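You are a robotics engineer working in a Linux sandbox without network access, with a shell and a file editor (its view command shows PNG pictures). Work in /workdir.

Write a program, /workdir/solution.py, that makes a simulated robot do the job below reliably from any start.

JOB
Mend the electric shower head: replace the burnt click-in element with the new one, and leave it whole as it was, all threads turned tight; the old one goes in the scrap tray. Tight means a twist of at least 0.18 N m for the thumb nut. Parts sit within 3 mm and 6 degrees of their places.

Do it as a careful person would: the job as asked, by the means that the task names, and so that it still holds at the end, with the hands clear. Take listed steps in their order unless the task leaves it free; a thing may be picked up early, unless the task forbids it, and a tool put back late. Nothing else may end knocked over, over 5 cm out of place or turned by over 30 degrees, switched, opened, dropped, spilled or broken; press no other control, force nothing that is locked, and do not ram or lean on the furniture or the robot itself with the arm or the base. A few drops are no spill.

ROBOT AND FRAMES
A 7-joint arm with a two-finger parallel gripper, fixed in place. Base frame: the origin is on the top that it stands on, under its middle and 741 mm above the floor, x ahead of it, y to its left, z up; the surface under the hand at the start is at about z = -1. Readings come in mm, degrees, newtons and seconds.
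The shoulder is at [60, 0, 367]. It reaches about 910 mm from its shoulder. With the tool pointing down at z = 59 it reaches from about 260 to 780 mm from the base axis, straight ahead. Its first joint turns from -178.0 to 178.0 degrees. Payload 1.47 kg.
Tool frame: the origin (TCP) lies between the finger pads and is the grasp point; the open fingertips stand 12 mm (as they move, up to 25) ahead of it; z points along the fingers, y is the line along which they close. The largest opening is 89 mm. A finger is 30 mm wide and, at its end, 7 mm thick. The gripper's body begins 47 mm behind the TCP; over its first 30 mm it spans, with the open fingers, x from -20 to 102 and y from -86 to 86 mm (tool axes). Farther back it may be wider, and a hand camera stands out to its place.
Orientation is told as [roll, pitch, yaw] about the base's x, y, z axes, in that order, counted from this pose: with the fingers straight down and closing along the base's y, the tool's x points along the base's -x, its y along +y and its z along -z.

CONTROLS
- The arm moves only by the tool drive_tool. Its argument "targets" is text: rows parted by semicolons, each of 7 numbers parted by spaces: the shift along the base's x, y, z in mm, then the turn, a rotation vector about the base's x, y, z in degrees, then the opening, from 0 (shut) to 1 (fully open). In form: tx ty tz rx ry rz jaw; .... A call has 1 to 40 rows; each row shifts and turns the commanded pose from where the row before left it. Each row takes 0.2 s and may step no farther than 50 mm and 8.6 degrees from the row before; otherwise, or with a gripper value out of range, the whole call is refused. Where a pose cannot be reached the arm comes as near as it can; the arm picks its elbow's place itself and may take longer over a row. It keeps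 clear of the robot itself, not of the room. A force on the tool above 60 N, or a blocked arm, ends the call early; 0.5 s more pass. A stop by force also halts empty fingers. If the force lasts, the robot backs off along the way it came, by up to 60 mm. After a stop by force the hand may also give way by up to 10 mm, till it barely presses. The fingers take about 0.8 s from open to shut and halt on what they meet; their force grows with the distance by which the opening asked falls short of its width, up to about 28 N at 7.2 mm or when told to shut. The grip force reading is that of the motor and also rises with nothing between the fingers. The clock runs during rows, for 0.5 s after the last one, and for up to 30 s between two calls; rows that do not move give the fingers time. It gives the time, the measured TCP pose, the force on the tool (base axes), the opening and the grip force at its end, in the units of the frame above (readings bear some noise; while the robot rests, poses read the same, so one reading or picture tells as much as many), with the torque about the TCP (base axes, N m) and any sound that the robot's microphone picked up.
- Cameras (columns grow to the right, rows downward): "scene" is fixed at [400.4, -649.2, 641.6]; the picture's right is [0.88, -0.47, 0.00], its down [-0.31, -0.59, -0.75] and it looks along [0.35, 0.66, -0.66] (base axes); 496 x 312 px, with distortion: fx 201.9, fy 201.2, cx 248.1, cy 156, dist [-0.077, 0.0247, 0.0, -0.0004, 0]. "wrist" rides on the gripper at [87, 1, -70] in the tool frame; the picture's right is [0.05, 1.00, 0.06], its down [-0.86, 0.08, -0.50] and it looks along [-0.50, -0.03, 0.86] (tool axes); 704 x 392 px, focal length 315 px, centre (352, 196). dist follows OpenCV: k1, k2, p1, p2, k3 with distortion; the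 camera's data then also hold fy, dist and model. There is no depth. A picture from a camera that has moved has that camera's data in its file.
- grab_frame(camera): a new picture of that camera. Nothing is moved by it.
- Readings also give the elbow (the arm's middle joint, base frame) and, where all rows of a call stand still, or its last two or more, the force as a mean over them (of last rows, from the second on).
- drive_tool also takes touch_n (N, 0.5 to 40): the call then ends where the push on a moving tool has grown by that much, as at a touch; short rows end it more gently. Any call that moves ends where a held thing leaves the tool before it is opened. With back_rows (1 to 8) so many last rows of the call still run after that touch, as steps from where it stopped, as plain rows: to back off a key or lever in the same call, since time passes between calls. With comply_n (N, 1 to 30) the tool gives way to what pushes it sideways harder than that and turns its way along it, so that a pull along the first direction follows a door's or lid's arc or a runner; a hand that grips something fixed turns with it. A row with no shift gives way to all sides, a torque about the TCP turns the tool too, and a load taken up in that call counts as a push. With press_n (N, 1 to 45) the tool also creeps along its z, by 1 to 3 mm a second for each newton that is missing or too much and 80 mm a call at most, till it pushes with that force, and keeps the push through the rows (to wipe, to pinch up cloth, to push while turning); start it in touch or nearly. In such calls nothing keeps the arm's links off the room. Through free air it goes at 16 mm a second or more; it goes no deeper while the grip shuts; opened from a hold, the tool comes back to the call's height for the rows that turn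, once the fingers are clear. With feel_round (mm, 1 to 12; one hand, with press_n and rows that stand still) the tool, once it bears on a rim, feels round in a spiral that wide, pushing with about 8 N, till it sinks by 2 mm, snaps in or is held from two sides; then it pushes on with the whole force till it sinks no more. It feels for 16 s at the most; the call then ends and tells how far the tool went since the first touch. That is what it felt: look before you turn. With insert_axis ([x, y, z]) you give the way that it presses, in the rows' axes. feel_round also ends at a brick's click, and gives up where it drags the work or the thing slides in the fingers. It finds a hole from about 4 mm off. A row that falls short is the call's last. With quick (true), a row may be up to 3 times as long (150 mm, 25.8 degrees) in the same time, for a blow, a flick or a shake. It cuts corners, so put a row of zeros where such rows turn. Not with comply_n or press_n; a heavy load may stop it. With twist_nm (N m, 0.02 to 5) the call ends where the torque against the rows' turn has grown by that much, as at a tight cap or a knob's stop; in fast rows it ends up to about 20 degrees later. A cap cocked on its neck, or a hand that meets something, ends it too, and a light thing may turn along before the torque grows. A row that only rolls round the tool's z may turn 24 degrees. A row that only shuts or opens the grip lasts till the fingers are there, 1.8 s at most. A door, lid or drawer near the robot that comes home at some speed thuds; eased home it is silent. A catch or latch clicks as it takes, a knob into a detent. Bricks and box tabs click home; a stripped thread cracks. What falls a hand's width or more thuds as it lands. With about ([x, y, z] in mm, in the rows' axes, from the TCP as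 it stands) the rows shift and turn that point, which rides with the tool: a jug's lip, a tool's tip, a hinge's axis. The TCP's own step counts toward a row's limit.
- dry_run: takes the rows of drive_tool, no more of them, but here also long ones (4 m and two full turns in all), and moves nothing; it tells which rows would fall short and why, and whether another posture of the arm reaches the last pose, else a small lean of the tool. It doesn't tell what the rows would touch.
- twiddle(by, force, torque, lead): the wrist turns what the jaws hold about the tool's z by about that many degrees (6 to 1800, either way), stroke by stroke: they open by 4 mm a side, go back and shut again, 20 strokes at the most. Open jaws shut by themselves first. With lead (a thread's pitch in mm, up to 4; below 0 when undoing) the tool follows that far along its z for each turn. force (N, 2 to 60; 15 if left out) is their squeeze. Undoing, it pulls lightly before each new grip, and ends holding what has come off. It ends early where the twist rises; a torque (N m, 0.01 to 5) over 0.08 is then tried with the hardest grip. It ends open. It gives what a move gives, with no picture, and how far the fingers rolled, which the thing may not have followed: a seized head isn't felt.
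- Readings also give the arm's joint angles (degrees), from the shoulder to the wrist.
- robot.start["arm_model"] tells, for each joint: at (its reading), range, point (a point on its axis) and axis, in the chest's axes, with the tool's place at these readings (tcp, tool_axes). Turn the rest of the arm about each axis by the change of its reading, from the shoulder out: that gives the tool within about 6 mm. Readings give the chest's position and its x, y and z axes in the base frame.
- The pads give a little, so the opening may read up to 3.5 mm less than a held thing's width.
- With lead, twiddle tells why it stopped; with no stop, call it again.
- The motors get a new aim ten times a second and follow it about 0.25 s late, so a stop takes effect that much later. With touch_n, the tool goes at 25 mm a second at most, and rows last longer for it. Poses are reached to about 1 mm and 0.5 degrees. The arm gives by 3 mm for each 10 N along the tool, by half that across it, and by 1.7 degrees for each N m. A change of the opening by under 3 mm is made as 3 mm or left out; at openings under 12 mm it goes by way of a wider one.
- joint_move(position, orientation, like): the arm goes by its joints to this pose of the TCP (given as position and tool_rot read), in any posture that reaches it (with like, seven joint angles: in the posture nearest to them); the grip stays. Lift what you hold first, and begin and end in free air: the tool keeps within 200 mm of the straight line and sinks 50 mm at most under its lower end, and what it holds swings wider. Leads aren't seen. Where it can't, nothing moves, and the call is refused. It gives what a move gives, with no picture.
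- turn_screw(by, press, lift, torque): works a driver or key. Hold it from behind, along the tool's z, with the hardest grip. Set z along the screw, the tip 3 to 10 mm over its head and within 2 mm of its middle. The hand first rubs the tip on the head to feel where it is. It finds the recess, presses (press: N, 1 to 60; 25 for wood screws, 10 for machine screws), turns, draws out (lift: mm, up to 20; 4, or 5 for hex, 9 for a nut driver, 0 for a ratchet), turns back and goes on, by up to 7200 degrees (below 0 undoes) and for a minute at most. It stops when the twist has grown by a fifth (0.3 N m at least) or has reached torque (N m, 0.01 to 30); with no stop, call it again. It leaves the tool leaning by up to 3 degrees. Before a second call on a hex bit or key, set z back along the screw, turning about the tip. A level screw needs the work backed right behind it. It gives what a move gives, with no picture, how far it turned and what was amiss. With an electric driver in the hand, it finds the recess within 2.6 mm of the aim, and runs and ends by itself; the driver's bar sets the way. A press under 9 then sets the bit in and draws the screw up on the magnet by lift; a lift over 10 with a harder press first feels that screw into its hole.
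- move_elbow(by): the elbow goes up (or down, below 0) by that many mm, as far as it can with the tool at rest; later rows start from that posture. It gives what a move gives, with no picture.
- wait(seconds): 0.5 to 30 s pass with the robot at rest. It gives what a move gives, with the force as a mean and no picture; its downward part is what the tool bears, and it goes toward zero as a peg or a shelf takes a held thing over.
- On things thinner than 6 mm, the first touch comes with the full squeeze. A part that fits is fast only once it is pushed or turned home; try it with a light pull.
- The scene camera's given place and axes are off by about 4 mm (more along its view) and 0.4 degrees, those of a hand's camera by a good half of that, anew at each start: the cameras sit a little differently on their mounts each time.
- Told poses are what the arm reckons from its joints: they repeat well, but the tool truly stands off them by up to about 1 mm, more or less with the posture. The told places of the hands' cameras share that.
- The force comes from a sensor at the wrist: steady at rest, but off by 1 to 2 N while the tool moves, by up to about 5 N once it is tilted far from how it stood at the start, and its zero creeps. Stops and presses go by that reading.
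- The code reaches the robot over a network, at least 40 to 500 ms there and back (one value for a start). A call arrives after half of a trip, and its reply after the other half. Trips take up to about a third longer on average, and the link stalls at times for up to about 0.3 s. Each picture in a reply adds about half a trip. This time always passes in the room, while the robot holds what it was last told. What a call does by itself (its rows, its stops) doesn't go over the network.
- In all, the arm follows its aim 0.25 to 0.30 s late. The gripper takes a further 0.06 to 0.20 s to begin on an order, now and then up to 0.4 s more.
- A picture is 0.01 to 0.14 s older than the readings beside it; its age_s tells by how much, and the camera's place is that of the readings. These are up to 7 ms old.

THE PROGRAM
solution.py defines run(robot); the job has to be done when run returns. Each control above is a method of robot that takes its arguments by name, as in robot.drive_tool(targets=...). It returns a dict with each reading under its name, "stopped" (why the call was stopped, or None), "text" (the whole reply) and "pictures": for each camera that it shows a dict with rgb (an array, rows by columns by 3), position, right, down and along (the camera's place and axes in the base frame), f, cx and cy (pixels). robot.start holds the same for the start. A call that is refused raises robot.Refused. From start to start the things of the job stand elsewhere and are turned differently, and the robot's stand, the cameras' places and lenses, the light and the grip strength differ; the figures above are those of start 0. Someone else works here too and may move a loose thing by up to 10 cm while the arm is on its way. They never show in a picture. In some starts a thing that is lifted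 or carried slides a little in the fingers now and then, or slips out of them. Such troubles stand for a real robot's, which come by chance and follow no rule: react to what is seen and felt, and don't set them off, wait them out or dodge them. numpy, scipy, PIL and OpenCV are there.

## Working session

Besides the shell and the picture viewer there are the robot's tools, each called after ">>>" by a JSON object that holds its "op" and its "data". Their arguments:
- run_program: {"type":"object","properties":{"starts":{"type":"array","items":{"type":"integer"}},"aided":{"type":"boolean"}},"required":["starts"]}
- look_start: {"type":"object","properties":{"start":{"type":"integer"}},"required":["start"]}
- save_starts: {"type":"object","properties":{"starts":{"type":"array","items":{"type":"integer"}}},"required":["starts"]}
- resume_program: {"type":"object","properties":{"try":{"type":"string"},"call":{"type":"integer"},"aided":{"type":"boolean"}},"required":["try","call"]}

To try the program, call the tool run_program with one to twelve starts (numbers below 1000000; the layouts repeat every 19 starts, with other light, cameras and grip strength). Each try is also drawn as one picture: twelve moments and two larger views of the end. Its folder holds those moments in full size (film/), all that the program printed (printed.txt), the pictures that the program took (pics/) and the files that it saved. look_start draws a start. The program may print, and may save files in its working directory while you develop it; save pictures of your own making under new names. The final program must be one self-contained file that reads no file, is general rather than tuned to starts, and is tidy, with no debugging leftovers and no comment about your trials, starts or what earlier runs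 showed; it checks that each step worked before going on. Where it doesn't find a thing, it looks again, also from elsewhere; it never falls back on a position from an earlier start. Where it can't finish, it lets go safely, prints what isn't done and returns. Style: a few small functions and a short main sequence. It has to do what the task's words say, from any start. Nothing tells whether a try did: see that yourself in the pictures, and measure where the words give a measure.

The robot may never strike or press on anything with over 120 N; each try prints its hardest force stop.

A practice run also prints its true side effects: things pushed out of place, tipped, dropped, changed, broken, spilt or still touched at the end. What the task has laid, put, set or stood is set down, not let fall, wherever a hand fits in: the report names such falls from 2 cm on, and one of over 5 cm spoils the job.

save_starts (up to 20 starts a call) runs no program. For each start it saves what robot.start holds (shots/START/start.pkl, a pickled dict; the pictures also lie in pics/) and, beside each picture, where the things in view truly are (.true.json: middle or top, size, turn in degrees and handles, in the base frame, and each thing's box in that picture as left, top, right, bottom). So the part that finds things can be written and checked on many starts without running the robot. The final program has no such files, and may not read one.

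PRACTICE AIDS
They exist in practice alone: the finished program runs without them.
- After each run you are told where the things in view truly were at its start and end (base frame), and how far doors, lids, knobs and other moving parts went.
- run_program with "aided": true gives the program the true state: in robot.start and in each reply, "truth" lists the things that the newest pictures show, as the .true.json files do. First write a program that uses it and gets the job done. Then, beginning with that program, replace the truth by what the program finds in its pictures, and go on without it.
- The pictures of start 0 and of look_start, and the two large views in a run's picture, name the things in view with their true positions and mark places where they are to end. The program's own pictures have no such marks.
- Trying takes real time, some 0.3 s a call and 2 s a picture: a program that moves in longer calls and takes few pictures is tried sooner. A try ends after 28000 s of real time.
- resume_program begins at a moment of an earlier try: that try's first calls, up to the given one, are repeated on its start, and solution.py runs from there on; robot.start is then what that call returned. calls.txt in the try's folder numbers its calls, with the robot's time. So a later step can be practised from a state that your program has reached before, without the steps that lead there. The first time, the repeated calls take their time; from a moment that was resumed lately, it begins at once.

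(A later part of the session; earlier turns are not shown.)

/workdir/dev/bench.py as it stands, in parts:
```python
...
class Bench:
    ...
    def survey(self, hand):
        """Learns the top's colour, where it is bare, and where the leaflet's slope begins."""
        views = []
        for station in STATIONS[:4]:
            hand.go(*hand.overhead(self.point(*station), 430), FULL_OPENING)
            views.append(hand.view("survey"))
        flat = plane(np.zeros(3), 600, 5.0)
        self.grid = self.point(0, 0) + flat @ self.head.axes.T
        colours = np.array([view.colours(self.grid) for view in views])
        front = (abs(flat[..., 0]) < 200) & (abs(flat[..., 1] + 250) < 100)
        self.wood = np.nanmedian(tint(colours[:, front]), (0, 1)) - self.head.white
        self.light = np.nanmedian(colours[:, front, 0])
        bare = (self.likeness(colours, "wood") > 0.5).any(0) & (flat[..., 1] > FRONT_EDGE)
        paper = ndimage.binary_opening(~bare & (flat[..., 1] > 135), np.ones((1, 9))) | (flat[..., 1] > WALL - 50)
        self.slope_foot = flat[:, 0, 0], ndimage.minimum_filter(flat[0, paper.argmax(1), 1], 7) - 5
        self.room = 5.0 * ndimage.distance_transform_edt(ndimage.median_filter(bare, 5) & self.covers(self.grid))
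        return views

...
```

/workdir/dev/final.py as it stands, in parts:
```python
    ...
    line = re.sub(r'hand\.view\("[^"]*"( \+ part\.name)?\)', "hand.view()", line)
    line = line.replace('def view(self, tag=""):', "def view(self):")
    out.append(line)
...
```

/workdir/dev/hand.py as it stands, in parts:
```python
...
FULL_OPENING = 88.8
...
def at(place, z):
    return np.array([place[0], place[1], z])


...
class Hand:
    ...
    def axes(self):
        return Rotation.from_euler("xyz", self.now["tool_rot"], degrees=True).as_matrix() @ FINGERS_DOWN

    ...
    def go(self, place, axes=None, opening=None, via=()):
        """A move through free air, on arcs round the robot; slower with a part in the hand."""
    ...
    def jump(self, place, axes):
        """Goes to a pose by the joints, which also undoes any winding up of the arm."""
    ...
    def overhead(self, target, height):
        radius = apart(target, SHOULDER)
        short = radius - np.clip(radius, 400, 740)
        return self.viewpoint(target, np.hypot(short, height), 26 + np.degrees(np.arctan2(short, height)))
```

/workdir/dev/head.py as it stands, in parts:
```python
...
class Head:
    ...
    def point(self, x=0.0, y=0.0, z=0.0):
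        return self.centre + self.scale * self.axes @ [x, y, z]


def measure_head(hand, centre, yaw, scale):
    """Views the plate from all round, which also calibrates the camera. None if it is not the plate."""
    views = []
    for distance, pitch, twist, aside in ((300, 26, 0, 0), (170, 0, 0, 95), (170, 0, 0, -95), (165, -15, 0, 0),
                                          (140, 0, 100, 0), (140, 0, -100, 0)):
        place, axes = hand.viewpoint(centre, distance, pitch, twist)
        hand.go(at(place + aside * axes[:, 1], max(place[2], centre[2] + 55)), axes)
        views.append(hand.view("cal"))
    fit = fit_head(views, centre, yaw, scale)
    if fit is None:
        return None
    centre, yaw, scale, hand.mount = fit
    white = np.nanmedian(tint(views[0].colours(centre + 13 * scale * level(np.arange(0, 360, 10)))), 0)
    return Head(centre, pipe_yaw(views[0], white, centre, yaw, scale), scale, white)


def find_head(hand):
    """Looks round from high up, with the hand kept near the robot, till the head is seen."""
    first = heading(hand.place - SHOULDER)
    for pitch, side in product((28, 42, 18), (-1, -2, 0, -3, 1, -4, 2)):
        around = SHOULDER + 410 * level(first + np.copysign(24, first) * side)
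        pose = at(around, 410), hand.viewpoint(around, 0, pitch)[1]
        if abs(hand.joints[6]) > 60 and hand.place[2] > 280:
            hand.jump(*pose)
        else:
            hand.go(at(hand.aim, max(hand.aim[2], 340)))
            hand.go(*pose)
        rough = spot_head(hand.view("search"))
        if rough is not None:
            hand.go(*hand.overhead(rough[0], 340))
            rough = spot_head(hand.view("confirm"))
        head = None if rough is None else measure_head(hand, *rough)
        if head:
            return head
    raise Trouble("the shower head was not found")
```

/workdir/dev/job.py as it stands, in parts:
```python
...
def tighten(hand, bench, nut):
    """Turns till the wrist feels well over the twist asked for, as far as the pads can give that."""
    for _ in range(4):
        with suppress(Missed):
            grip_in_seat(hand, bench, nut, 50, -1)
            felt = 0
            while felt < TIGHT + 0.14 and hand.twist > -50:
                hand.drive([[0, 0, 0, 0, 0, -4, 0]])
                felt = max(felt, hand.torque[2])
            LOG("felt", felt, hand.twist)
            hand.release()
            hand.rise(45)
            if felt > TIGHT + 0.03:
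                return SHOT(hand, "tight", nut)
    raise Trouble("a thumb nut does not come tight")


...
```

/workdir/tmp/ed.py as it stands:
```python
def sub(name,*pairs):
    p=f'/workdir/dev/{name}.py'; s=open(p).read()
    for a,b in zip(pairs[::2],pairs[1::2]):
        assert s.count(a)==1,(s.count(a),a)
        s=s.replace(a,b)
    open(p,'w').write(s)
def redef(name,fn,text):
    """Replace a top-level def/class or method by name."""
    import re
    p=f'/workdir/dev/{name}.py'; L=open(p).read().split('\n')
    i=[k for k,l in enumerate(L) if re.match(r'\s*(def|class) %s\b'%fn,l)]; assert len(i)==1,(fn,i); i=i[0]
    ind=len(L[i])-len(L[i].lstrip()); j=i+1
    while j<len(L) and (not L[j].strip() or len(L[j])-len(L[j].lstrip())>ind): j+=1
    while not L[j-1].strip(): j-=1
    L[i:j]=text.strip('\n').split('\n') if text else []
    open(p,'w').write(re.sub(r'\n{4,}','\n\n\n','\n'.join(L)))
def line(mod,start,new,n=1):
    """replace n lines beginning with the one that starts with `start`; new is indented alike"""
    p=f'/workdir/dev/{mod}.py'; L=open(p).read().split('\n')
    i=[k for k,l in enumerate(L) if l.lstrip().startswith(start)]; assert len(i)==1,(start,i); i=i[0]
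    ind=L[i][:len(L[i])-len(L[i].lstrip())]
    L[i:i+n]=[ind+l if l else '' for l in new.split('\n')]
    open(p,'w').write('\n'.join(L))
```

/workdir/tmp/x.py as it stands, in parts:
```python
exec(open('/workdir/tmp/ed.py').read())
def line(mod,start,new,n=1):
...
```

```bash
cd /workdir && cat > tmp/x2.py <<'E'
exec(open('/workdir/tmp/ed.py').read())
sub('hand','''    def view(self, tag=""):''','''    def soar(self, place, axes):
        """Takes the open hand to a pose high over the bench, or as near as it gets; by the joints if need be."""
        try:
            self.go(place, axes, FULL_OPENING)
        except Missed:
            with suppress(Missed):
                self.jump(place, axes)

    def view(self, tag=""):''','np.clip(radius, 400, 740)','np.clip(radius, 430, 740)')
sub('bench','hand.go(*hand.overhead(self.point(*station), 430), FULL_OPENING)','hand.soar(*hand.overhead(self.point(*station), 430))')
sub('head','            hand.go(*pose)','            hand.soar(*pose)','hand.go(*hand.overhead(rough[0], 340))','hand.soar(*hand.overhead(rough[0], 340))',
'''        hand.go(at(place + aside * axes[:, 1], max(place[2], centre[2] + 55)), axes)
''','''        with suppress(Missed):
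            hand.go(at(place + aside * axes[:, 1], max(place[2], centre[2] + 55)), axes)
''')
E
python tmp/x2.py; python dev/final.py | grep -v 'set()'
```

```text
unused {'run'}
unused local fit_fallen_plate {'bench'}
1610 solution.py
0
```

>>> {"op": "run_program", "data": {"starts": [212,202,204,205,206,207,208,209,210,211,213,217]}}

```text
start 212: the program ran to its end; ended at 1256 s after 601 calls; force stops 0; side effects: none; picture: runs/064_start212/film.png
truly, at the start (base frame, mm): spray plate middle [199.0, -395.0, 111.0], turned -87.0 degrees; new element middle [179.0, -526.0, 5.0], turned 147.0 degrees; thumb nut middle [124.0, -399.0, 105.0], turned -87.0 degrees; thumb nut middle [272.0, -473.0, 105.0], turned -87.0 degrees; thumb nut middle [262.0, -308.0, 107.0], turned -65.0 degrees; scrap tray top [206.0, -120.0, -5.0], turned -79.0 degrees; leaflet middle [492.0, -437.0, 131.0], turned -99.0 degrees
truly, at the end (base frame, mm): spray plate middle [198.0, -394.0, 111.0], turned -87.0 degrees; thumb nut middle [124.0, -399.0, 105.0], turned 165.0 degrees; thumb nut middle [272.0, -473.0, 105.0], turned -3.0 degrees; thumb nut middle [262.0, -308.0, 105.0], turned -95.0 degrees; burnt click-in element middle [212.0, -144.0, 22.0], turned -44.0 degrees; scrap tray top [206.0, -120.0, -5.0], turned -79.0 degrees; leaflet middle [492.0, -437.0, 131.0], turned -99.0 degrees; scrap tray middle [206.0, -120.0, 5.0], turned -79.0 degrees
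Trying again: the part slipped out of the fingers
The shower head is mended.

start 202: the program ran to its end; ended at 1350 s after 628 calls; force stops 0; side effects: none; picture: runs/064_start202/film.png
truly, at the start (base frame, mm): spray plate middle [402.0, 224.0, 104.0], turned 5.0 degrees; new element middle [368.0, 97.0, 4.0], turned -169.0 degrees; thumb nut middle [408.0, 154.0, 100.0], turned -168.0 degrees; thumb nut middle [474.0, 294.0, 99.0], turned 5.0 degrees; thumb nut middle [319.0, 280.0, 100.0], turned 131.0 degrees; scrap tray top [199.0, 218.0, -5.0], turned -176.0 degrees; scrap tray middle [199.0, 218.0, 5.0], turned -176.0 degrees
truly, at the end (base frame, mm): spray plate middle [402.0, 223.0, 104.0], turned 5.0 degrees; thumb nut middle [408.0, 154.0, 99.0], turned 17.0 degrees; thumb nut middle [474.0, 294.0, 99.0], turned -166.0 degrees; thumb nut middle [319.0, 280.0, 99.0], turned -166.0 degrees; burnt click-in element middle [199.0, 218.0, 20.0], turned -16.0 degrees; scrap tray top [199.0, 218.0, -5.0], turned -176.0 degrees; scrap tray middle [199.0, 218.0, 5.0], turned -176.0 degrees; leaflet middle [370.0, 584.0, 122.0], turned 4.0 degrees
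Trying again: the part slipped out of the fingers
The shower head is mended.

start 204: the program ran to its end; ended at 1275 s after 612 calls; force stops 0; side effects: none; picture: runs/064_start204/film.png
truly, at the start (base frame, mm): spray plate middle [458.0, 122.0, 120.0], turned -4.0 degrees; new element middle [389.0, 33.0, 14.0], turned -146.0 degrees; thumb nut middle [453.0, 46.0, 117.0], turned -112.0 degrees; thumb nut middle [546.0, 186.0, 116.0], turned 105.0 degrees; thumb nut middle [378.0, 197.0, 115.0], turned -4.0 degrees; scrap tray top [300.0, 189.0, 3.0], turned 104.0 degrees; leaflet middle [427.0, 413.0, 139.0], turned 2.0 degrees; scrap tray middle [300.0, 189.0, 14.0], turned 104.0 degrees
truly, at the end (base frame, mm): spray plate middle [459.0, 122.0, 120.0], turned -4.0 degrees; thumb nut middle [453.0, 46.0, 115.0], turned 172.0 degrees; thumb nut middle [546.0, 186.0, 115.0], turned 128.0 degrees; thumb nut middle [378.0, 197.0, 115.0], turned 44.0 degrees; burnt click-in element middle [301.0, 189.0, 30.0], turned 36.0 degrees; scrap tray top [301.0, 189.0, 3.0], turned 104.0 degrees; leaflet middle [427.0, 413.0, 139.0], turned 2.0 degrees; scrap tray middle [301.0, 189.0, 14.0], turned 104.0 degrees
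Trying again: the part slipped out of the fingers
Trying again: the part slipped out of the fingers
The shower head is mended.

start 205: the program ran to its end; ended at 1316 s after 623 calls; force stops 0; side effects: none; picture: runs/064_start205/film.png
truly, at the start (base frame, mm): spray plate middle [507.0, 92.0, 112.0], turned 4.0 degrees; new element middle [698.0, 283.0, 6.0], turned 51.0 degrees; thumb nut middle [512.0, 16.0, 107.0], turned 4.0 degrees; thumb nut middle [585.0, 168.0, 107.0], turned 4.0 degrees; thumb nut middle [418.0, 155.0, 108.0], turned 79.0 degrees; scrap tray top [338.0, 56.0, -4.0], turned 160.0 degrees; leaflet middle [405.0, 414.0, 124.0], turned 6.0 degrees
truly, at the end (base frame, mm): spray plate middle [507.0, 92.0, 112.0], turned 4.0 degrees; thumb nut middle [512.0, 16.0, 107.0], turned 87.0 degrees; thumb nut middle [585.0, 168.0, 107.0], turned 70.0 degrees; thumb nut middle [418.0, 155.0, 107.0], turned 40.0 degrees; burnt click-in element middle [342.0, 56.0, 23.0], turned -31.0 degrees; scrap tray top [338.0, 56.0, -4.0], turned 160.0 degrees; scrap tray middle [338.0, 56.0, 6.0], turned 160.0 degrees; leaflet middle [405.0, 414.0, 124.0], turned 6.0 degrees
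Trying again: the part slipped out of the fingers
Trying again: the part slipped out of the fingers
The shower head is mended.

start 206: the program ran to its end; ended at 1285 s after 574 calls; force stops 0; side effects: none; picture: runs/064_start206/film.png
truly, at the start (base frame, mm): spray plate middle [537.0, -18.0, 119.0], turned -11.0 degrees; new element middle [689.0, 59.0, 11.0], turned -136.0 degrees; thumb nut middle [522.0, -94.0, 114.0], turned 165.0 degrees; thumb nut middle [633.0, 35.0, 113.0], turned -11.0 degrees; thumb nut middle [466.0, 66.0, 113.0], turned -11.0 degrees; scrap tray top [342.0, 86.0, 1.0], turned -93.0 degrees
truly, at the end (base frame, mm): spray plate middle [537.0, -18.0, 119.0], turned -10.0 degrees; thumb nut middle [522.0, -94.0, 113.0], turned 174.0 degrees; thumb nut middle [633.0, 35.0, 113.0], turned 19.0 degrees; thumb nut middle [466.0, 66.0, 113.0], turned 40.0 degrees; burnt click-in element middle [343.0, 87.0, 28.0], turned 30.0 degrees; scrap tray top [342.0, 86.0, 1.0], turned -93.0 degrees; scrap tray middle [342.0, 86.0, 11.0], turned -93.0 degrees; leaflet middle [644.0, 231.0, 126.0], turned -13.0 degrees
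Trying again: the part slipped out of the fingers
The shower head is mended.

start 207: the program ran to its end; ended at 1191 s after 591 calls; force stops 0; side effects: none; picture: runs/064_start207/film.png
truly, at the start (base frame, mm): spray plate middle [541.0, 178.0, 113.0], turned 0.0 degrees; new element middle [683.0, 190.0, 13.0], turned 75.0 degrees; thumb nut middle [541.0, 107.0, 110.0], turned -123.0 degrees; thumb nut middle [619.0, 242.0, 109.0], turned -26.0 degrees; thumb nut middle [463.0, 242.0, 109.0], turned 36.0 degrees; scrap tray top [333.0, 238.0, 4.0], turned -11.0 degrees; scrap tray middle [333.0, 238.0, 15.0], turned -11.0 degrees; leaflet middle [591.0, 467.0, 142.0], turned 5.0 degrees
truly, at the end (base frame, mm): spray plate middle [541.0, 178.0, 113.0], turned 0.0 degrees; thumb nut middle [541.0, 107.0, 108.0], turned 12.0 degrees; thumb nut middle [619.0, 242.0, 108.0], turned -13.0 degrees; thumb nut middle [463.0, 242.0, 108.0], turned 40.0 degrees; burnt click-in element middle [333.0, 239.0, 29.0], turned 15.0 degrees; scrap tray top [333.0, 238.0, 4.0], turned -11.0 degrees; scrap tray middle [333.0, 238.0, 15.0], turned -11.0 degrees; leaflet middle [591.0, 467.0, 142.0], turned 5.0 degrees
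The shower head is mended.

start 208: the program ran to its end; ended at 1546 s after 673 calls; force stops 0; side effects: none; picture: runs/064_start208/film.png
truly, at the start (base frame, mm): spray plate middle [476.0, 121.0, 114.0], turned 10.0 degrees; new element middle [570.0, 244.0, 10.0], turned -178.0 degrees; thumb nut middle [488.0, 48.0, 111.0], turned 94.0 degrees; thumb nut middle [544.0, 200.0, 109.0], turned -179.0 degrees; thumb nut middle [385.0, 173.0, 109.0], turned -101.0 degrees; scrap tray top [267.0, 200.0, 1.0], turned 30.0 degrees; leaflet middle [416.0, 474.0, 138.0], turned 11.0 degrees; scrap tray middle [267.0, 200.0, 11.0], turned 30.0 degrees
truly, at the end (base frame, mm): spray plate middle [475.0, 121.0, 114.0], turned 10.0 degrees; thumb nut middle [488.0, 48.0, 109.0], turned -172.0 degrees; thumb nut middle [544.0, 200.0, 109.0], turned 53.0 degrees; thumb nut middle [385.0, 173.0, 109.0], turned 129.0 degrees; burnt click-in element middle [266.0, 201.0, 27.0], turned 29.0 degrees; scrap tray top [267.0, 200.0, 1.0], turned 30.0 degrees; scrap tray middle [267.0, 200.0, 11.0], turned 30.0 degrees; leaflet middle [416.0, 474.0, 138.0], turned 11.0 degrees
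Trying again: the new element was not gripped
Trying again: the new element was not gripped
Trying again: the new element was not gripped
Trying again: there was no room to grip the new element
The shower head is mended.

start 209: the program ran to its end; ended at 1093 s after 572 calls; force stops 0; side effects: none; picture: runs/064_start209/film.png
truly, at the start (base frame, mm): spray plate middle [458.0, 193.0, 113.0], turned 14.0 degrees; new element middle [571.0, 0.0, 12.0], turned -66.0 degrees; thumb nut middle [475.0, 124.0, 108.0], turned 142.0 degrees; thumb nut middle [518.0, 274.0, 108.0], turned 14.0 degrees; thumb nut middle [367.0, 237.0, 108.0], turned -135.0 degrees; scrap tray top [270.0, 131.0, 3.0], turned 17.0 degrees; leaflet middle [485.0, 507.0, 129.0], turned 20.0 degrees
truly, at the end (base frame, mm): spray plate middle [458.0, 193.0, 112.0], turned 14.0 degrees; thumb nut middle [475.0, 124.0, 108.0], turned 91.0 degrees; thumb nut middle [518.0, 274.0, 108.0], turned -122.0 degrees; thumb nut middle [367.0, 237.0, 108.0], turned 176.0 degrees; burnt click-in element middle [270.0, 132.0, 28.0], turned 0.0 degrees; scrap tray top [271.0, 131.0, 3.0], turned 17.0 degrees; scrap tray middle [271.0, 131.0, 14.0], turned 17.0 degrees; leaflet middle [485.0, 507.0, 129.0], turned 20.0 degrees
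The shower head is mended.

start 210: the program ran to its end; ended at 1261 s after 615 calls; force stops 0; side effects: none; picture: runs/064_start210/film.png
truly, at the start (base frame, mm): spray plate middle [457.0, 274.0, 109.0], turned 14.0 degrees; new element middle [575.0, 229.0, 5.0], turned 19.0 degrees; thumb nut middle [476.0, 202.0, 106.0], turned 97.0 degrees; thumb nut middle [520.0, 359.0, 107.0], turned 83.0 degrees; thumb nut middle [362.0, 319.0, 104.0], turned 14.0 degrees; scrap tray top [290.0, 219.0, -5.0], turned 95.0 degrees
truly, at the end (base frame, mm): spray plate middle [457.0, 273.0, 109.0], turned 14.0 degrees; thumb nut middle [476.0, 202.0, 104.0], turned 102.0 degrees; thumb nut middle [520.0, 359.0, 104.0], turned -165.0 degrees; thumb nut middle [362.0, 319.0, 104.0], turned 139.0 degrees; burnt click-in element middle [291.0, 220.0, 22.0], turned 75.0 degrees; scrap tray top [290.0, 219.0, -5.0], turned 95.0 degrees; leaflet middle [297.0, 505.0, 119.0], turned 15.0 degrees; scrap tray middle [290.0, 219.0, 5.0], turned 95.0 degrees
The shower head is mended.

start 211: the program ran to its end; ended at 1334 s after 586 calls; force stops 0; side effects: none; picture: runs/064_start211/film.png
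truly, at the start (base frame, mm): spray plate middle [426.0, 252.0, 115.0], turned 9.0 degrees; new element middle [603.0, 305.0, 6.0], turned 29.0 degrees; thumb nut middle [438.0, 175.0, 112.0], turned -84.0 degrees; thumb nut middle [499.0, 335.0, 111.0], turned -31.0 degrees; thumb nut middle [329.0, 308.0, 110.0], turned 9.0 degrees; scrap tray top [266.0, 329.0, -4.0], turned -2.0 degrees; scrap tray middle [266.0, 329.0, 7.0], turned -2.0 degrees; leaflet middle [362.0, 584.0, 128.0], turned 2.0 degrees
truly, at the end (base frame, mm): spray plate middle [425.0, 251.0, 115.0], turned 9.0 degrees; thumb nut middle [438.0, 175.0, 110.0], turned 18.0 degrees; thumb nut middle [499.0, 335.0, 110.0], turned -155.0 degrees; thumb nut middle [329.0, 308.0, 110.0], turned 104.0 degrees; burnt click-in element middle [266.0, 331.0, 24.0], turned 90.0 degrees; scrap tray top [266.0, 329.0, -4.0], turned -2.0 degrees; scrap tray middle [266.0, 329.0, 7.0], turned -2.0 degrees; leaflet middle [362.0, 584.0, 128.0], turned 2.0 degrees
The shower head is mended.

start 213: the program ran to its end; ended at 1141 s after 569 calls; force stops 0; side effects: none; picture: runs/064_start213/film.png
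truly, at the start (base frame, mm): spray plate middle [452.0, -238.0, 121.0], turned 170.0 degrees; new element middle [249.0, -164.0, 13.0], turned 120.0 degrees; thumb nut middle [466.0, -162.0, 117.0], turned 180.0 degrees; thumb nut middle [357.0, -292.0, 117.0], turned -178.0 degrees; thumb nut middle [523.0, -322.0, 116.0], turned 170.0 degrees; scrap tray top [680.0, -212.0, 3.0], turned -164.0 degrees; scrap tray middle [680.0, -212.0, 14.0], turned -164.0 degrees
truly, at the end (base frame, mm): spray plate middle [452.0, -238.0, 121.0], turned 170.0 degrees; thumb nut middle [466.0, -162.0, 116.0], turned -76.0 degrees; thumb nut middle [357.0, -292.0, 116.0], turned -68.0 degrees; thumb nut middle [523.0, -322.0, 116.0], turned 158.0 degrees; burnt click-in element middle [681.0, -211.0, 30.0], turned 180.0 degrees; scrap tray top [680.0, -212.0, 3.0], turned -164.0 degrees; leaflet middle [429.0, -561.0, 136.0], turned 176.0 degrees; scrap tray middle [680.0, -212.0, 14.0], turned -164.0 degrees
The shower head is mended.

start 217: the program ran to its end; ended at 1551 s after 616 calls; force stops 0; side effects: none; picture: runs/064_start217/film.png
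truly, at the start (base frame, mm): spray plate middle [432.0, -79.0, 116.0], turned -35.0 degrees; new element middle [486.0, -166.0, 7.0], turned 35.0 degrees; thumb nut middle [388.0, -144.0, 112.0], turned 14.0 degrees; thumb nut middle [544.0, -70.0, 112.0], turned 7.0 degrees; thumb nut middle [402.0, 28.0, 112.0], turned -162.0 degrees; scrap tray top [245.0, 37.0, -3.0], turned 151.0 degrees
truly, at the end (base frame, mm): spray plate middle [433.0, -79.0, 116.0], turned -35.0 degrees; thumb nut middle [388.0, -144.0, 111.0], turned 20.0 degrees; thumb nut middle [544.0, -70.0, 111.0], turned -33.0 degrees; thumb nut middle [402.0, 28.0, 111.0], turned 56.0 degrees; burnt click-in element middle [267.0, 26.0, 25.0], turned 16.0 degrees; scrap tray top [245.0, 37.0, -3.0], turned 151.0 degrees; leaflet middle [596.0, 175.0, 130.0], turned -47.0 degrees; scrap tray middle [245.0, 37.0, 8.0], turned 151.0 degrees
The shower head is mended.
```

```bash
cd /workdir; cp solution.py bak/solution_064.py; cp -r dev bak/dev_064; ls runs/064_start208 runs/064_start208/film; ls runs/064_start208/pics | grep png | sed -n 12,40p | tr '\n' ' '; sed -n 60,62p runs/064_start208/calls.txt; python - <<'E'
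import cv2
im=cv2.imread('/workdir/runs/064_start205/film.png'); print(im.shape)
E
grep -h "^felt" runs/06[013]_*/log.txt | awk '{print $2}' | sort -n | sed -n '1p;$p'; for n in "new element" spacer chamber strainer restrictor "spray plate"; do grep -h "seated $n true" runs/063_*/log.txt | python -c "
import sys,re,numpy as np
R=[(np.linalg.norm(np.array(re.search(r'\[(.*?)\]',l)[1].split(),float)),float(l.split()[-1])) for l in sys.stdin]
print('$n',len(R),np.max(R,0).round(1))"; done
```

```text
runs/064_start208:
calls.txt
film
film.png
pics
printed.txt
solution.py

runs/064_start208/film:
00_0s.png
01_35s.png
02_108s.png
03_176s.png
04_248s.png
05_368s.png
06_510s.png
07_710s.png
08_980s.png
09_1146s.png
10_1340s.png
11_1546s.png
029_wrist.png 032_wrist.png 034_wrist.png 037_wrist.png 040_wrist.png 042_wrist.png 046_wrist.png 049_wrist.png 052_wrist.png 054_wrist.png 057_wrist.png 059_wrist.png 062_wrist.png 064_wrist.png 067_wrist.png 069_wrist.png 073_wrist.png 081_wrist.png 083_wrist.png 086_wrist.png 088_wrist.png 091_wrist.png 094_wrist.png 102_wrist.png 105_wrist.png 108_wrist.png 116_wrist.png 119_wrist.png 121_wrist.png 60 160.6 s drive_tool
61 162.0 s drive_tool
62 163.5 s joint_move
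(1000, 1280, 3)
0.01
0.45
new element 11 [1.9 0. ]
spacer 11 [1.5 0. ]
chamber 10 [2.4 0. ]
strainer 11 [1.7 0. ]
restrictor 11 [2.1 0. ]
spray plate 11 [21.7  0. ]
```

View /workdir/runs/064_start205/film.png

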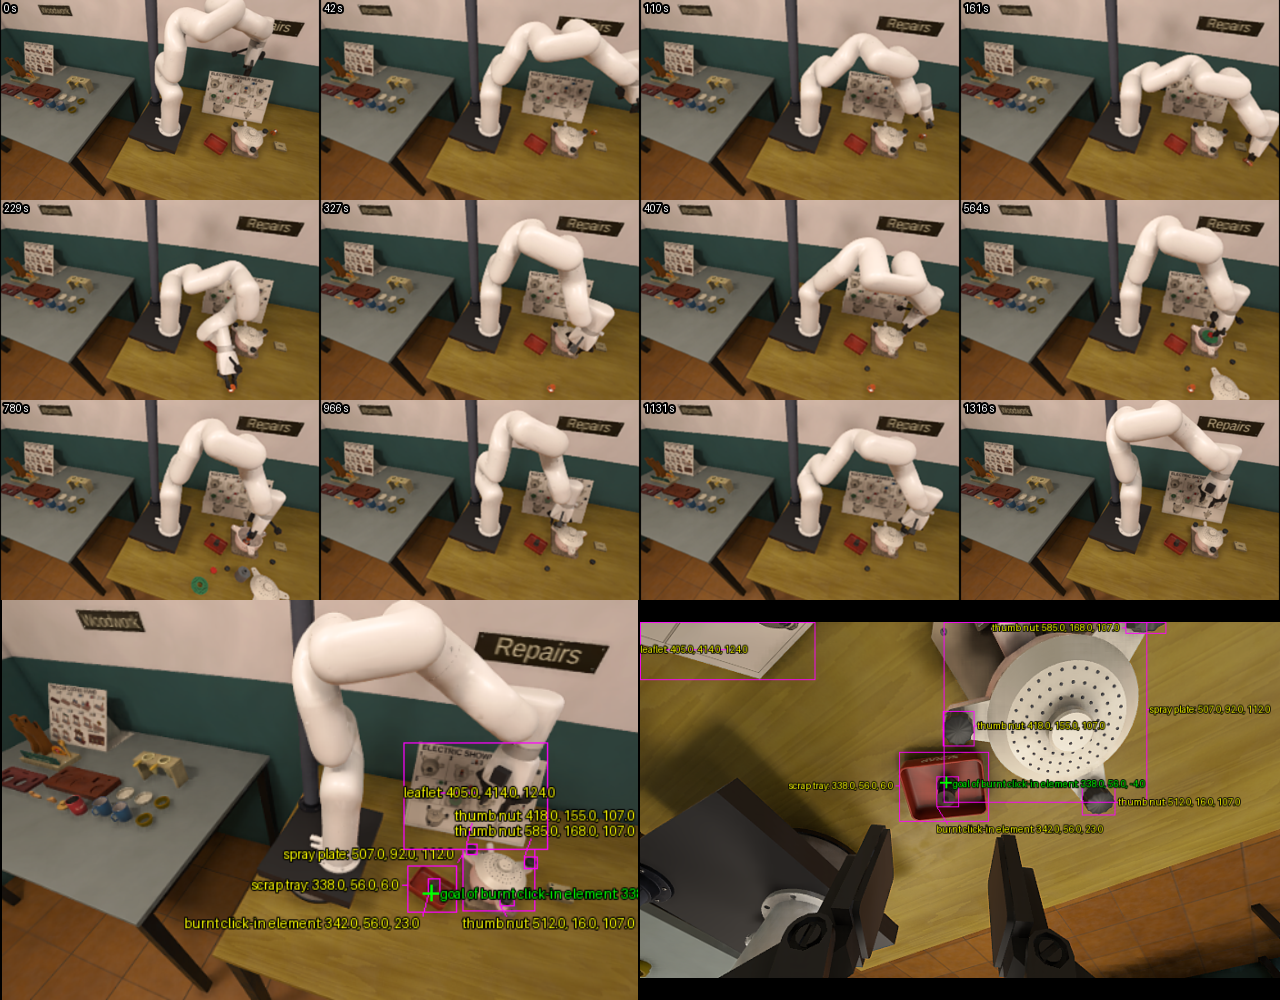

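```bash
cd /workdir && cmp solution.py bak/solution_064.py && echo same && wc -l solution.py && grep -n "open(\|pickle\|truth\|imwrite\|np.load\|np.save" solution.py | head; grep -H "^felt" runs/06[013]_*/log.txt | awk '{print}' | sort -k2 -n | head -12
```

```text
same
1610 solution.py
runs/060_start169/log.txt:felt 0.01 -50.01
runs/060_start172/log.txt:felt 0.32 46.02
runs/060_start180/log.txt:felt 0.32 30.03
runs/060_start184/log.txt:felt 0.32 33.98
runs/061_start183/log.txt:felt 0.32 14.0
runs/061_start183/log.txt:felt 0.32 26.01
runs/063_start190/log.txt:felt 0.32 30.0
runs/063_start195/log.txt:felt 0.32 45.99
runs/063_start196/log.txt:felt 0.32 41.99
runs/063_start198/log.txt:felt 0.32 29.98
runs/063_start199/log.txt:felt 0.32 38.0
runs/063_start200/log.txt:felt 0.32 33.97
```

```bash
cd /workdir && for d in runs/064_*; do echo "== $d"; cat $d/printed.txt; done; ls runs/064_start208 runs/064_start208/pics | head -80
```

```text
== runs/064_start202
Trying again: the part slipped out of the fingers
The shower head is mended.
== runs/064_start204
Trying again: the part slipped out of the fingers
Trying again: the part slipped out of the fingers
The shower head is mended.
== runs/064_start205
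Trying again: the part slipped out of the fingers
Trying again: the part slipped out of the fingers
The shower head is mended.
== runs/064_start206
Trying again: the part slipped out of the fingers
The shower head is mended.
== runs/064_start207
The shower head is mended.
== runs/064_start208
Trying again: the new element was not gripped
Trying again: the new element was not gripped
Trying again: the new element was not gripped
Trying again: there was no room to grip the new element
The shower head is mended.
== runs/064_start209
The shower head is mended.
== runs/064_start210
The shower head is mended.
== runs/064_start211
The shower head is mended.
== runs/064_start212
Trying again: the part slipped out of the fingers
The shower head is mended.
== runs/064_start213
The shower head is mended.
== runs/064_start217
The shower head is mended.
runs/064_start208:
calls.txt
film
film.png
pics
printed.txt
solution.py

runs/064_start208/pics:
000_scene.json
000_scene.png
000_wrist.json
000_wrist.png
001_wrist.json
001_wrist.png
003_wrist.json
003_wrist.png
006_wrist.json
006_wrist.png
008_wrist.json
008_wrist.png
010_wrist.json
010_wrist.png
013_wrist.json
013_wrist.png
015_wrist.json
015_wrist.png
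018_wrist.json
018_wrist.png
021_wrist.json
021_wrist.png
029_wrist.json
029_wrist.png
032_wrist.json
032_wrist.png
034_wrist.json
034_wrist.png
037_wrist.json
037_wrist.png
040_wrist.json
040_wrist.png
042_wrist.json
042_wrist.png
046_wrist.json
046_wrist.png
049_wrist.json
049_wrist.png
052_wrist.json
052_wrist.png
054_wrist.json
054_wrist.png
057_wrist.json
057_wrist.png
059_wrist.json
059_wrist.png
062_wrist.json
062_wrist.png
064_wrist.json
064_wrist.png
067_wrist.json
067_wrist.png
069_wrist.json
069_wrist.png
073_wrist.json
073_wrist.png
081_wrist.json
081_wrist.png
083_wrist.json
083_wrist.png
086_wrist.json
086_wrist.png
088_wrist.json
088_wrist.png
091_wrist.json
091_wrist.png
094_wrist.json
094_wrist.png
102_wrist.json
102_wrist.png
105_wrist.json
```

```bash
cd /workdir && grep -n -B6 -A10 "^felt 0.01" runs/060_start169/log.txt | cut -c1-220; cat runs/060_start169/printed.txt | tail -5; grep -n -A45 "^def tighten" solution.py
```

```text
686-  m t 1403.2 n 1  p 540.2 106.7 127.9 d -0.4 0.5 0.2 tw -30 ln 0 F -1.7 2.1 0.9 Tz 0.0 w 25.2 j 20 23 -8 124 6 34 26  
687-  m t 1404.3 n 1  p 540.2 106.7 127.9 d -0.4 0.5 0.2 tw -34 ln 0 F -1.9 2.9 0.8 Tz 0.01 w 25.2 j 21 23 -8 124 6 34 29  
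688-  m t 1405.4 n 1  p 540.2 106.7 127.9 d -0.4 0.5 0.2 tw -38 ln 0 F -1.7 2.5 0.8 Tz 0.01 w 25.2 j 22 23 -9 124 7 34 33  
689-  m t 1406.6 n 1  p 540.1 106.9 128.0 d -0.5 0.7 0.3 tw -42 ln 0 F -1.8 2.6 0.8 Tz 0.0 w 25.2 j 22 23 -10 123 7 34 37  
690-  m t 1407.7 n 1  p 540.2 106.9 128.0 d -0.4 0.7 0.3 tw -46 ln 0 F -2.0 2.9 0.7 Tz 0.0 w 25.2 j 23 23 -10 123 8 34 40  
691-  m t 1408.9 n 1  p 540.2 106.9 127.9 d -0.4 0.7 0.2 tw -50 ln 0 F -1.8 2.3 1.0 Tz -0.01 w 25.2 j 24 23 -11 124 8 34 44  
692:felt 0.01 -50.01
693-  m t 1410.4 n 1  p 540.8 106.1 127.6 d 0.2 -0.1 -0.1 tw -50 ln 0 F 0.5 0.3 0.3 Tz -0.01 w 41.6 j 24 23 -11 123 8 34 44  
694-  m t 1412.0 n 3  p 540.5 105.7 173.2 d -0.1 -0.5 0.5 tw -50 ln 0 F 0.6 0.3 0.3 Tz -0.01 w 41.6 j 24 17 -12 123 6 40 46  
695-  m t 1414.9 n 0 JUMP=0.6/0 p 541.2 106.2 165.9 d 0.5 0.0 0.1 tw 50 ln 0 F 0.5 0.2 0.2 Tz -0.02 w 41.6 j 6 18 6 123 -3 39 -47  
696-  m t 1416.1 n 1  p 540.2 106.5 156.2 d -0.4 0.3 0.5 tw 50 ln 0 F 0.5 0.2 0.3 Tz -0.03 w 41.6 j 6 19 6 123 -4 38 -47  
697-  m t 1418.2 n 6 touch=4 p 540.3 106.4 127.3 d -0.3 0.2 -0.4 tw 50 ln 0 F 0.5 0.4 0.0 Tz -0.01 w 41.6 j 7 23 6 124 -4 34 -46  
698-  m t 1419.3 n 1 touch=4 p 540.2 106.3 127.3 d -0.4 0.1 -0.4 tw 50 ln 0 F 0.5 0.3 0.3 Tz -0.02 w 41.6 j 7 23 6 124 -4 34 -46  
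699-  m t 1420.9 n 1  p 540.3 106.3 127.3 d -0.3 0.1 -0.4 tw 50 ln 0 F 0.5 0.2 0.3 Tz -0.02 w 25.2 j 7 23 6 124 -4 34 -47  
700-  m t 1422.0 n 1  p 540.2 106.3 127.3 d -0.4 0.1 -0.4 tw 46 ln 0 F 0.3 -0.2 0.5 Tz -0.02 w 25.2 j 7 23 5 124 -4 34 -43  
701-  m t 1423.2 n 1  p 540.2 106.3 127.2 d -0.4 0.1 -0.5 tw 42 ln 0 F -0.4 0.1 1.7 Tz 0.06 w 25.2 j 8 23 4 124 -3 34 -40  
702-  m t 1424.4 n 1  p 540.2 106.3 127.2 d -0.4 0.1 -0.5 tw 38 ln 0 F 0.7 0.3 0.1 Tz 0.09 w 25.2 j 9 23 4 124 -3 34 -36  
1412:def tighten(hand, bench, nut):
1413-    """Turns till the wrist feels well over the twist asked for, as far as the pads can give that."""
1414-    for _ in range(4):
1415-        with suppress(Missed):
1416-            grip_in_seat(hand, bench, nut, 50, -1)
1417-            felt = 0
1418-            while felt < TIGHT + 0.14 and hand.twist > -50:
1419-                hand.drive([[0, 0, 0, 0, 0, -4, 0]])
1420-                felt = max(felt, hand.torque[2])
1421-            hand.release()
1422-            hand.rise(45)
1423-            if felt > TIGHT + 0.03:
1424-                return
1425-    raise Trouble("a thumb nut does not come tight")
1426-
1427-
1428-# ---------------------------------------------------------------- the parts inside
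1429-
1430-def ease_off(hand, strainer, z):
1431-    """Rocks the strainer just over its seat, till a chamber that clings to it has slid back and knocks no more.
1432-
1433-    One that holds on is pressed fast again, and goes along with the strainer.
1434-    """
1435-    centre, side, knocks = at(hand.aim, z + strainer.depth + 2.5), hand.aim_axes[:, 1], []
1436-    hand.line(centre, 4, touch_n=30)
1437-    for sense in (1, -1) * 40:
1438-        hand.line(centre + 9.5 * sense * side, 5)
1439-        knocks.append(hand.force @ side)
1440-        clings = len(knocks) < 4 or np.ptp(knocks[-4:]) > 1.5
1441-        if not clings:
1442-            break
1443-    hand.line(centre, 5)
1444-    strainer.below = clings * strainer.scale * CHAMBER_HEIGHT
1445-    if clings:
1446-        hand.line(at(centre, z - 4), 2, touch_n=8, comply_n=1.5)
1447-
1448-
1449-def draw_out(hand, part, z):
1450-    """Lifts the held part clear of its seat, where the hand was at height z."""
1451-    if part.name == "strainer" and not part.below:
1452-        ease_off(hand, part, z)
1453-    if hand.line(at(hand.aim, z + part.depth + part.below + 12), 4, touch_n=30):
1454-        raise Trouble(f"the {part.name} is caught")
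1455-
1456-
1457-def lift_out(hand, bench, part):
```

View /workdir/runs/064_start208/film.png

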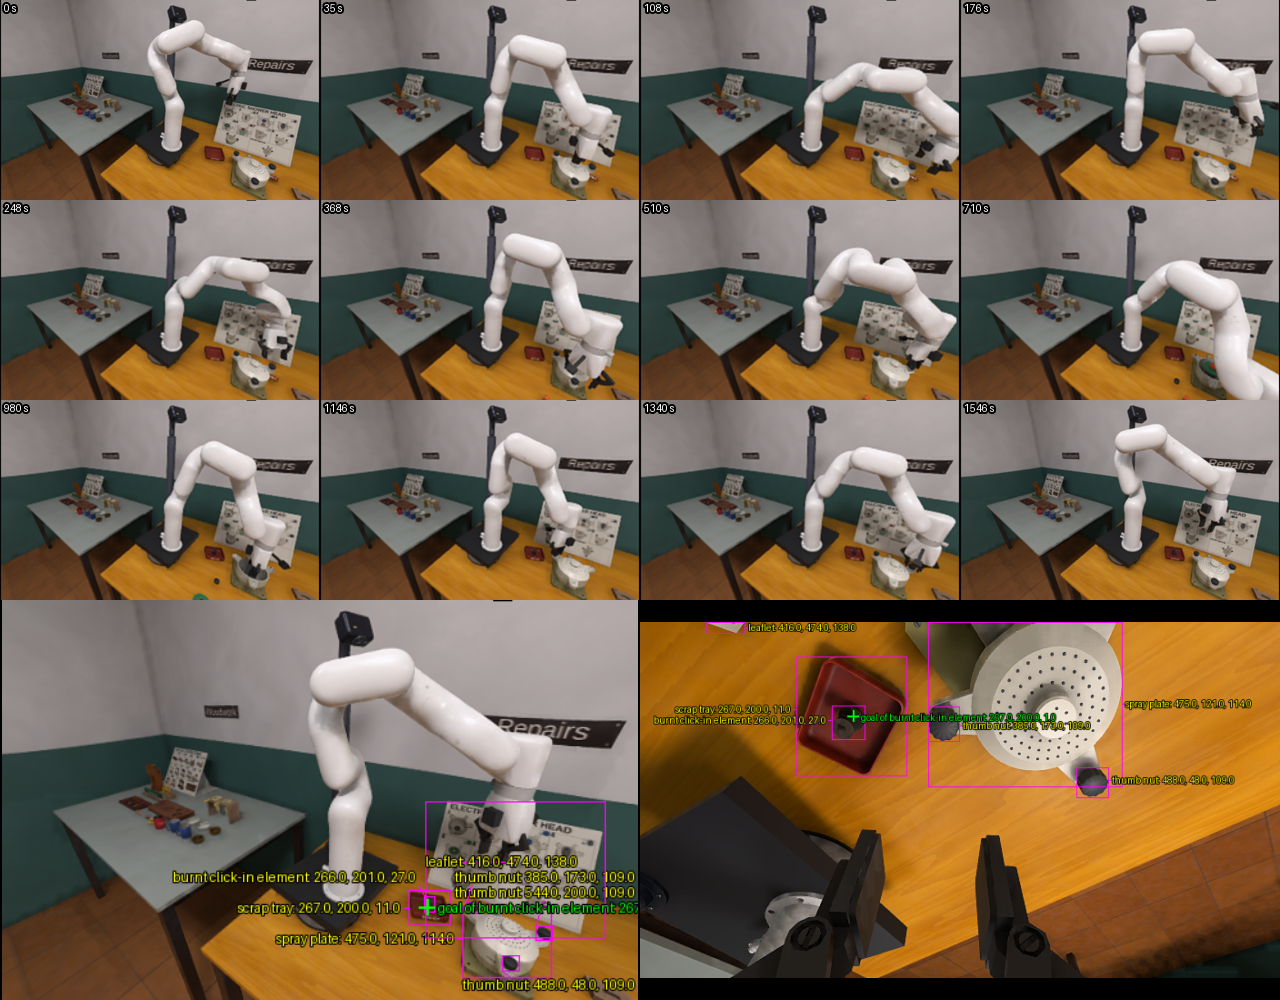

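```bash
cd /workdir && grep -n "^felt" runs/060_start169/log.txt; cmp solution.py bak/solution_064.py && cmp solution.py runs/064_start208/solution.py && echo "solution.py is the validated file"; python -m py_compile solution.py && echo compiles
```

```text
692:felt 0.01 -50.01
712:felt 0.34 1.95
736:felt 0.38 -1.99
759:felt 0.33 2.0
solution.py is the validated file
compiles
```

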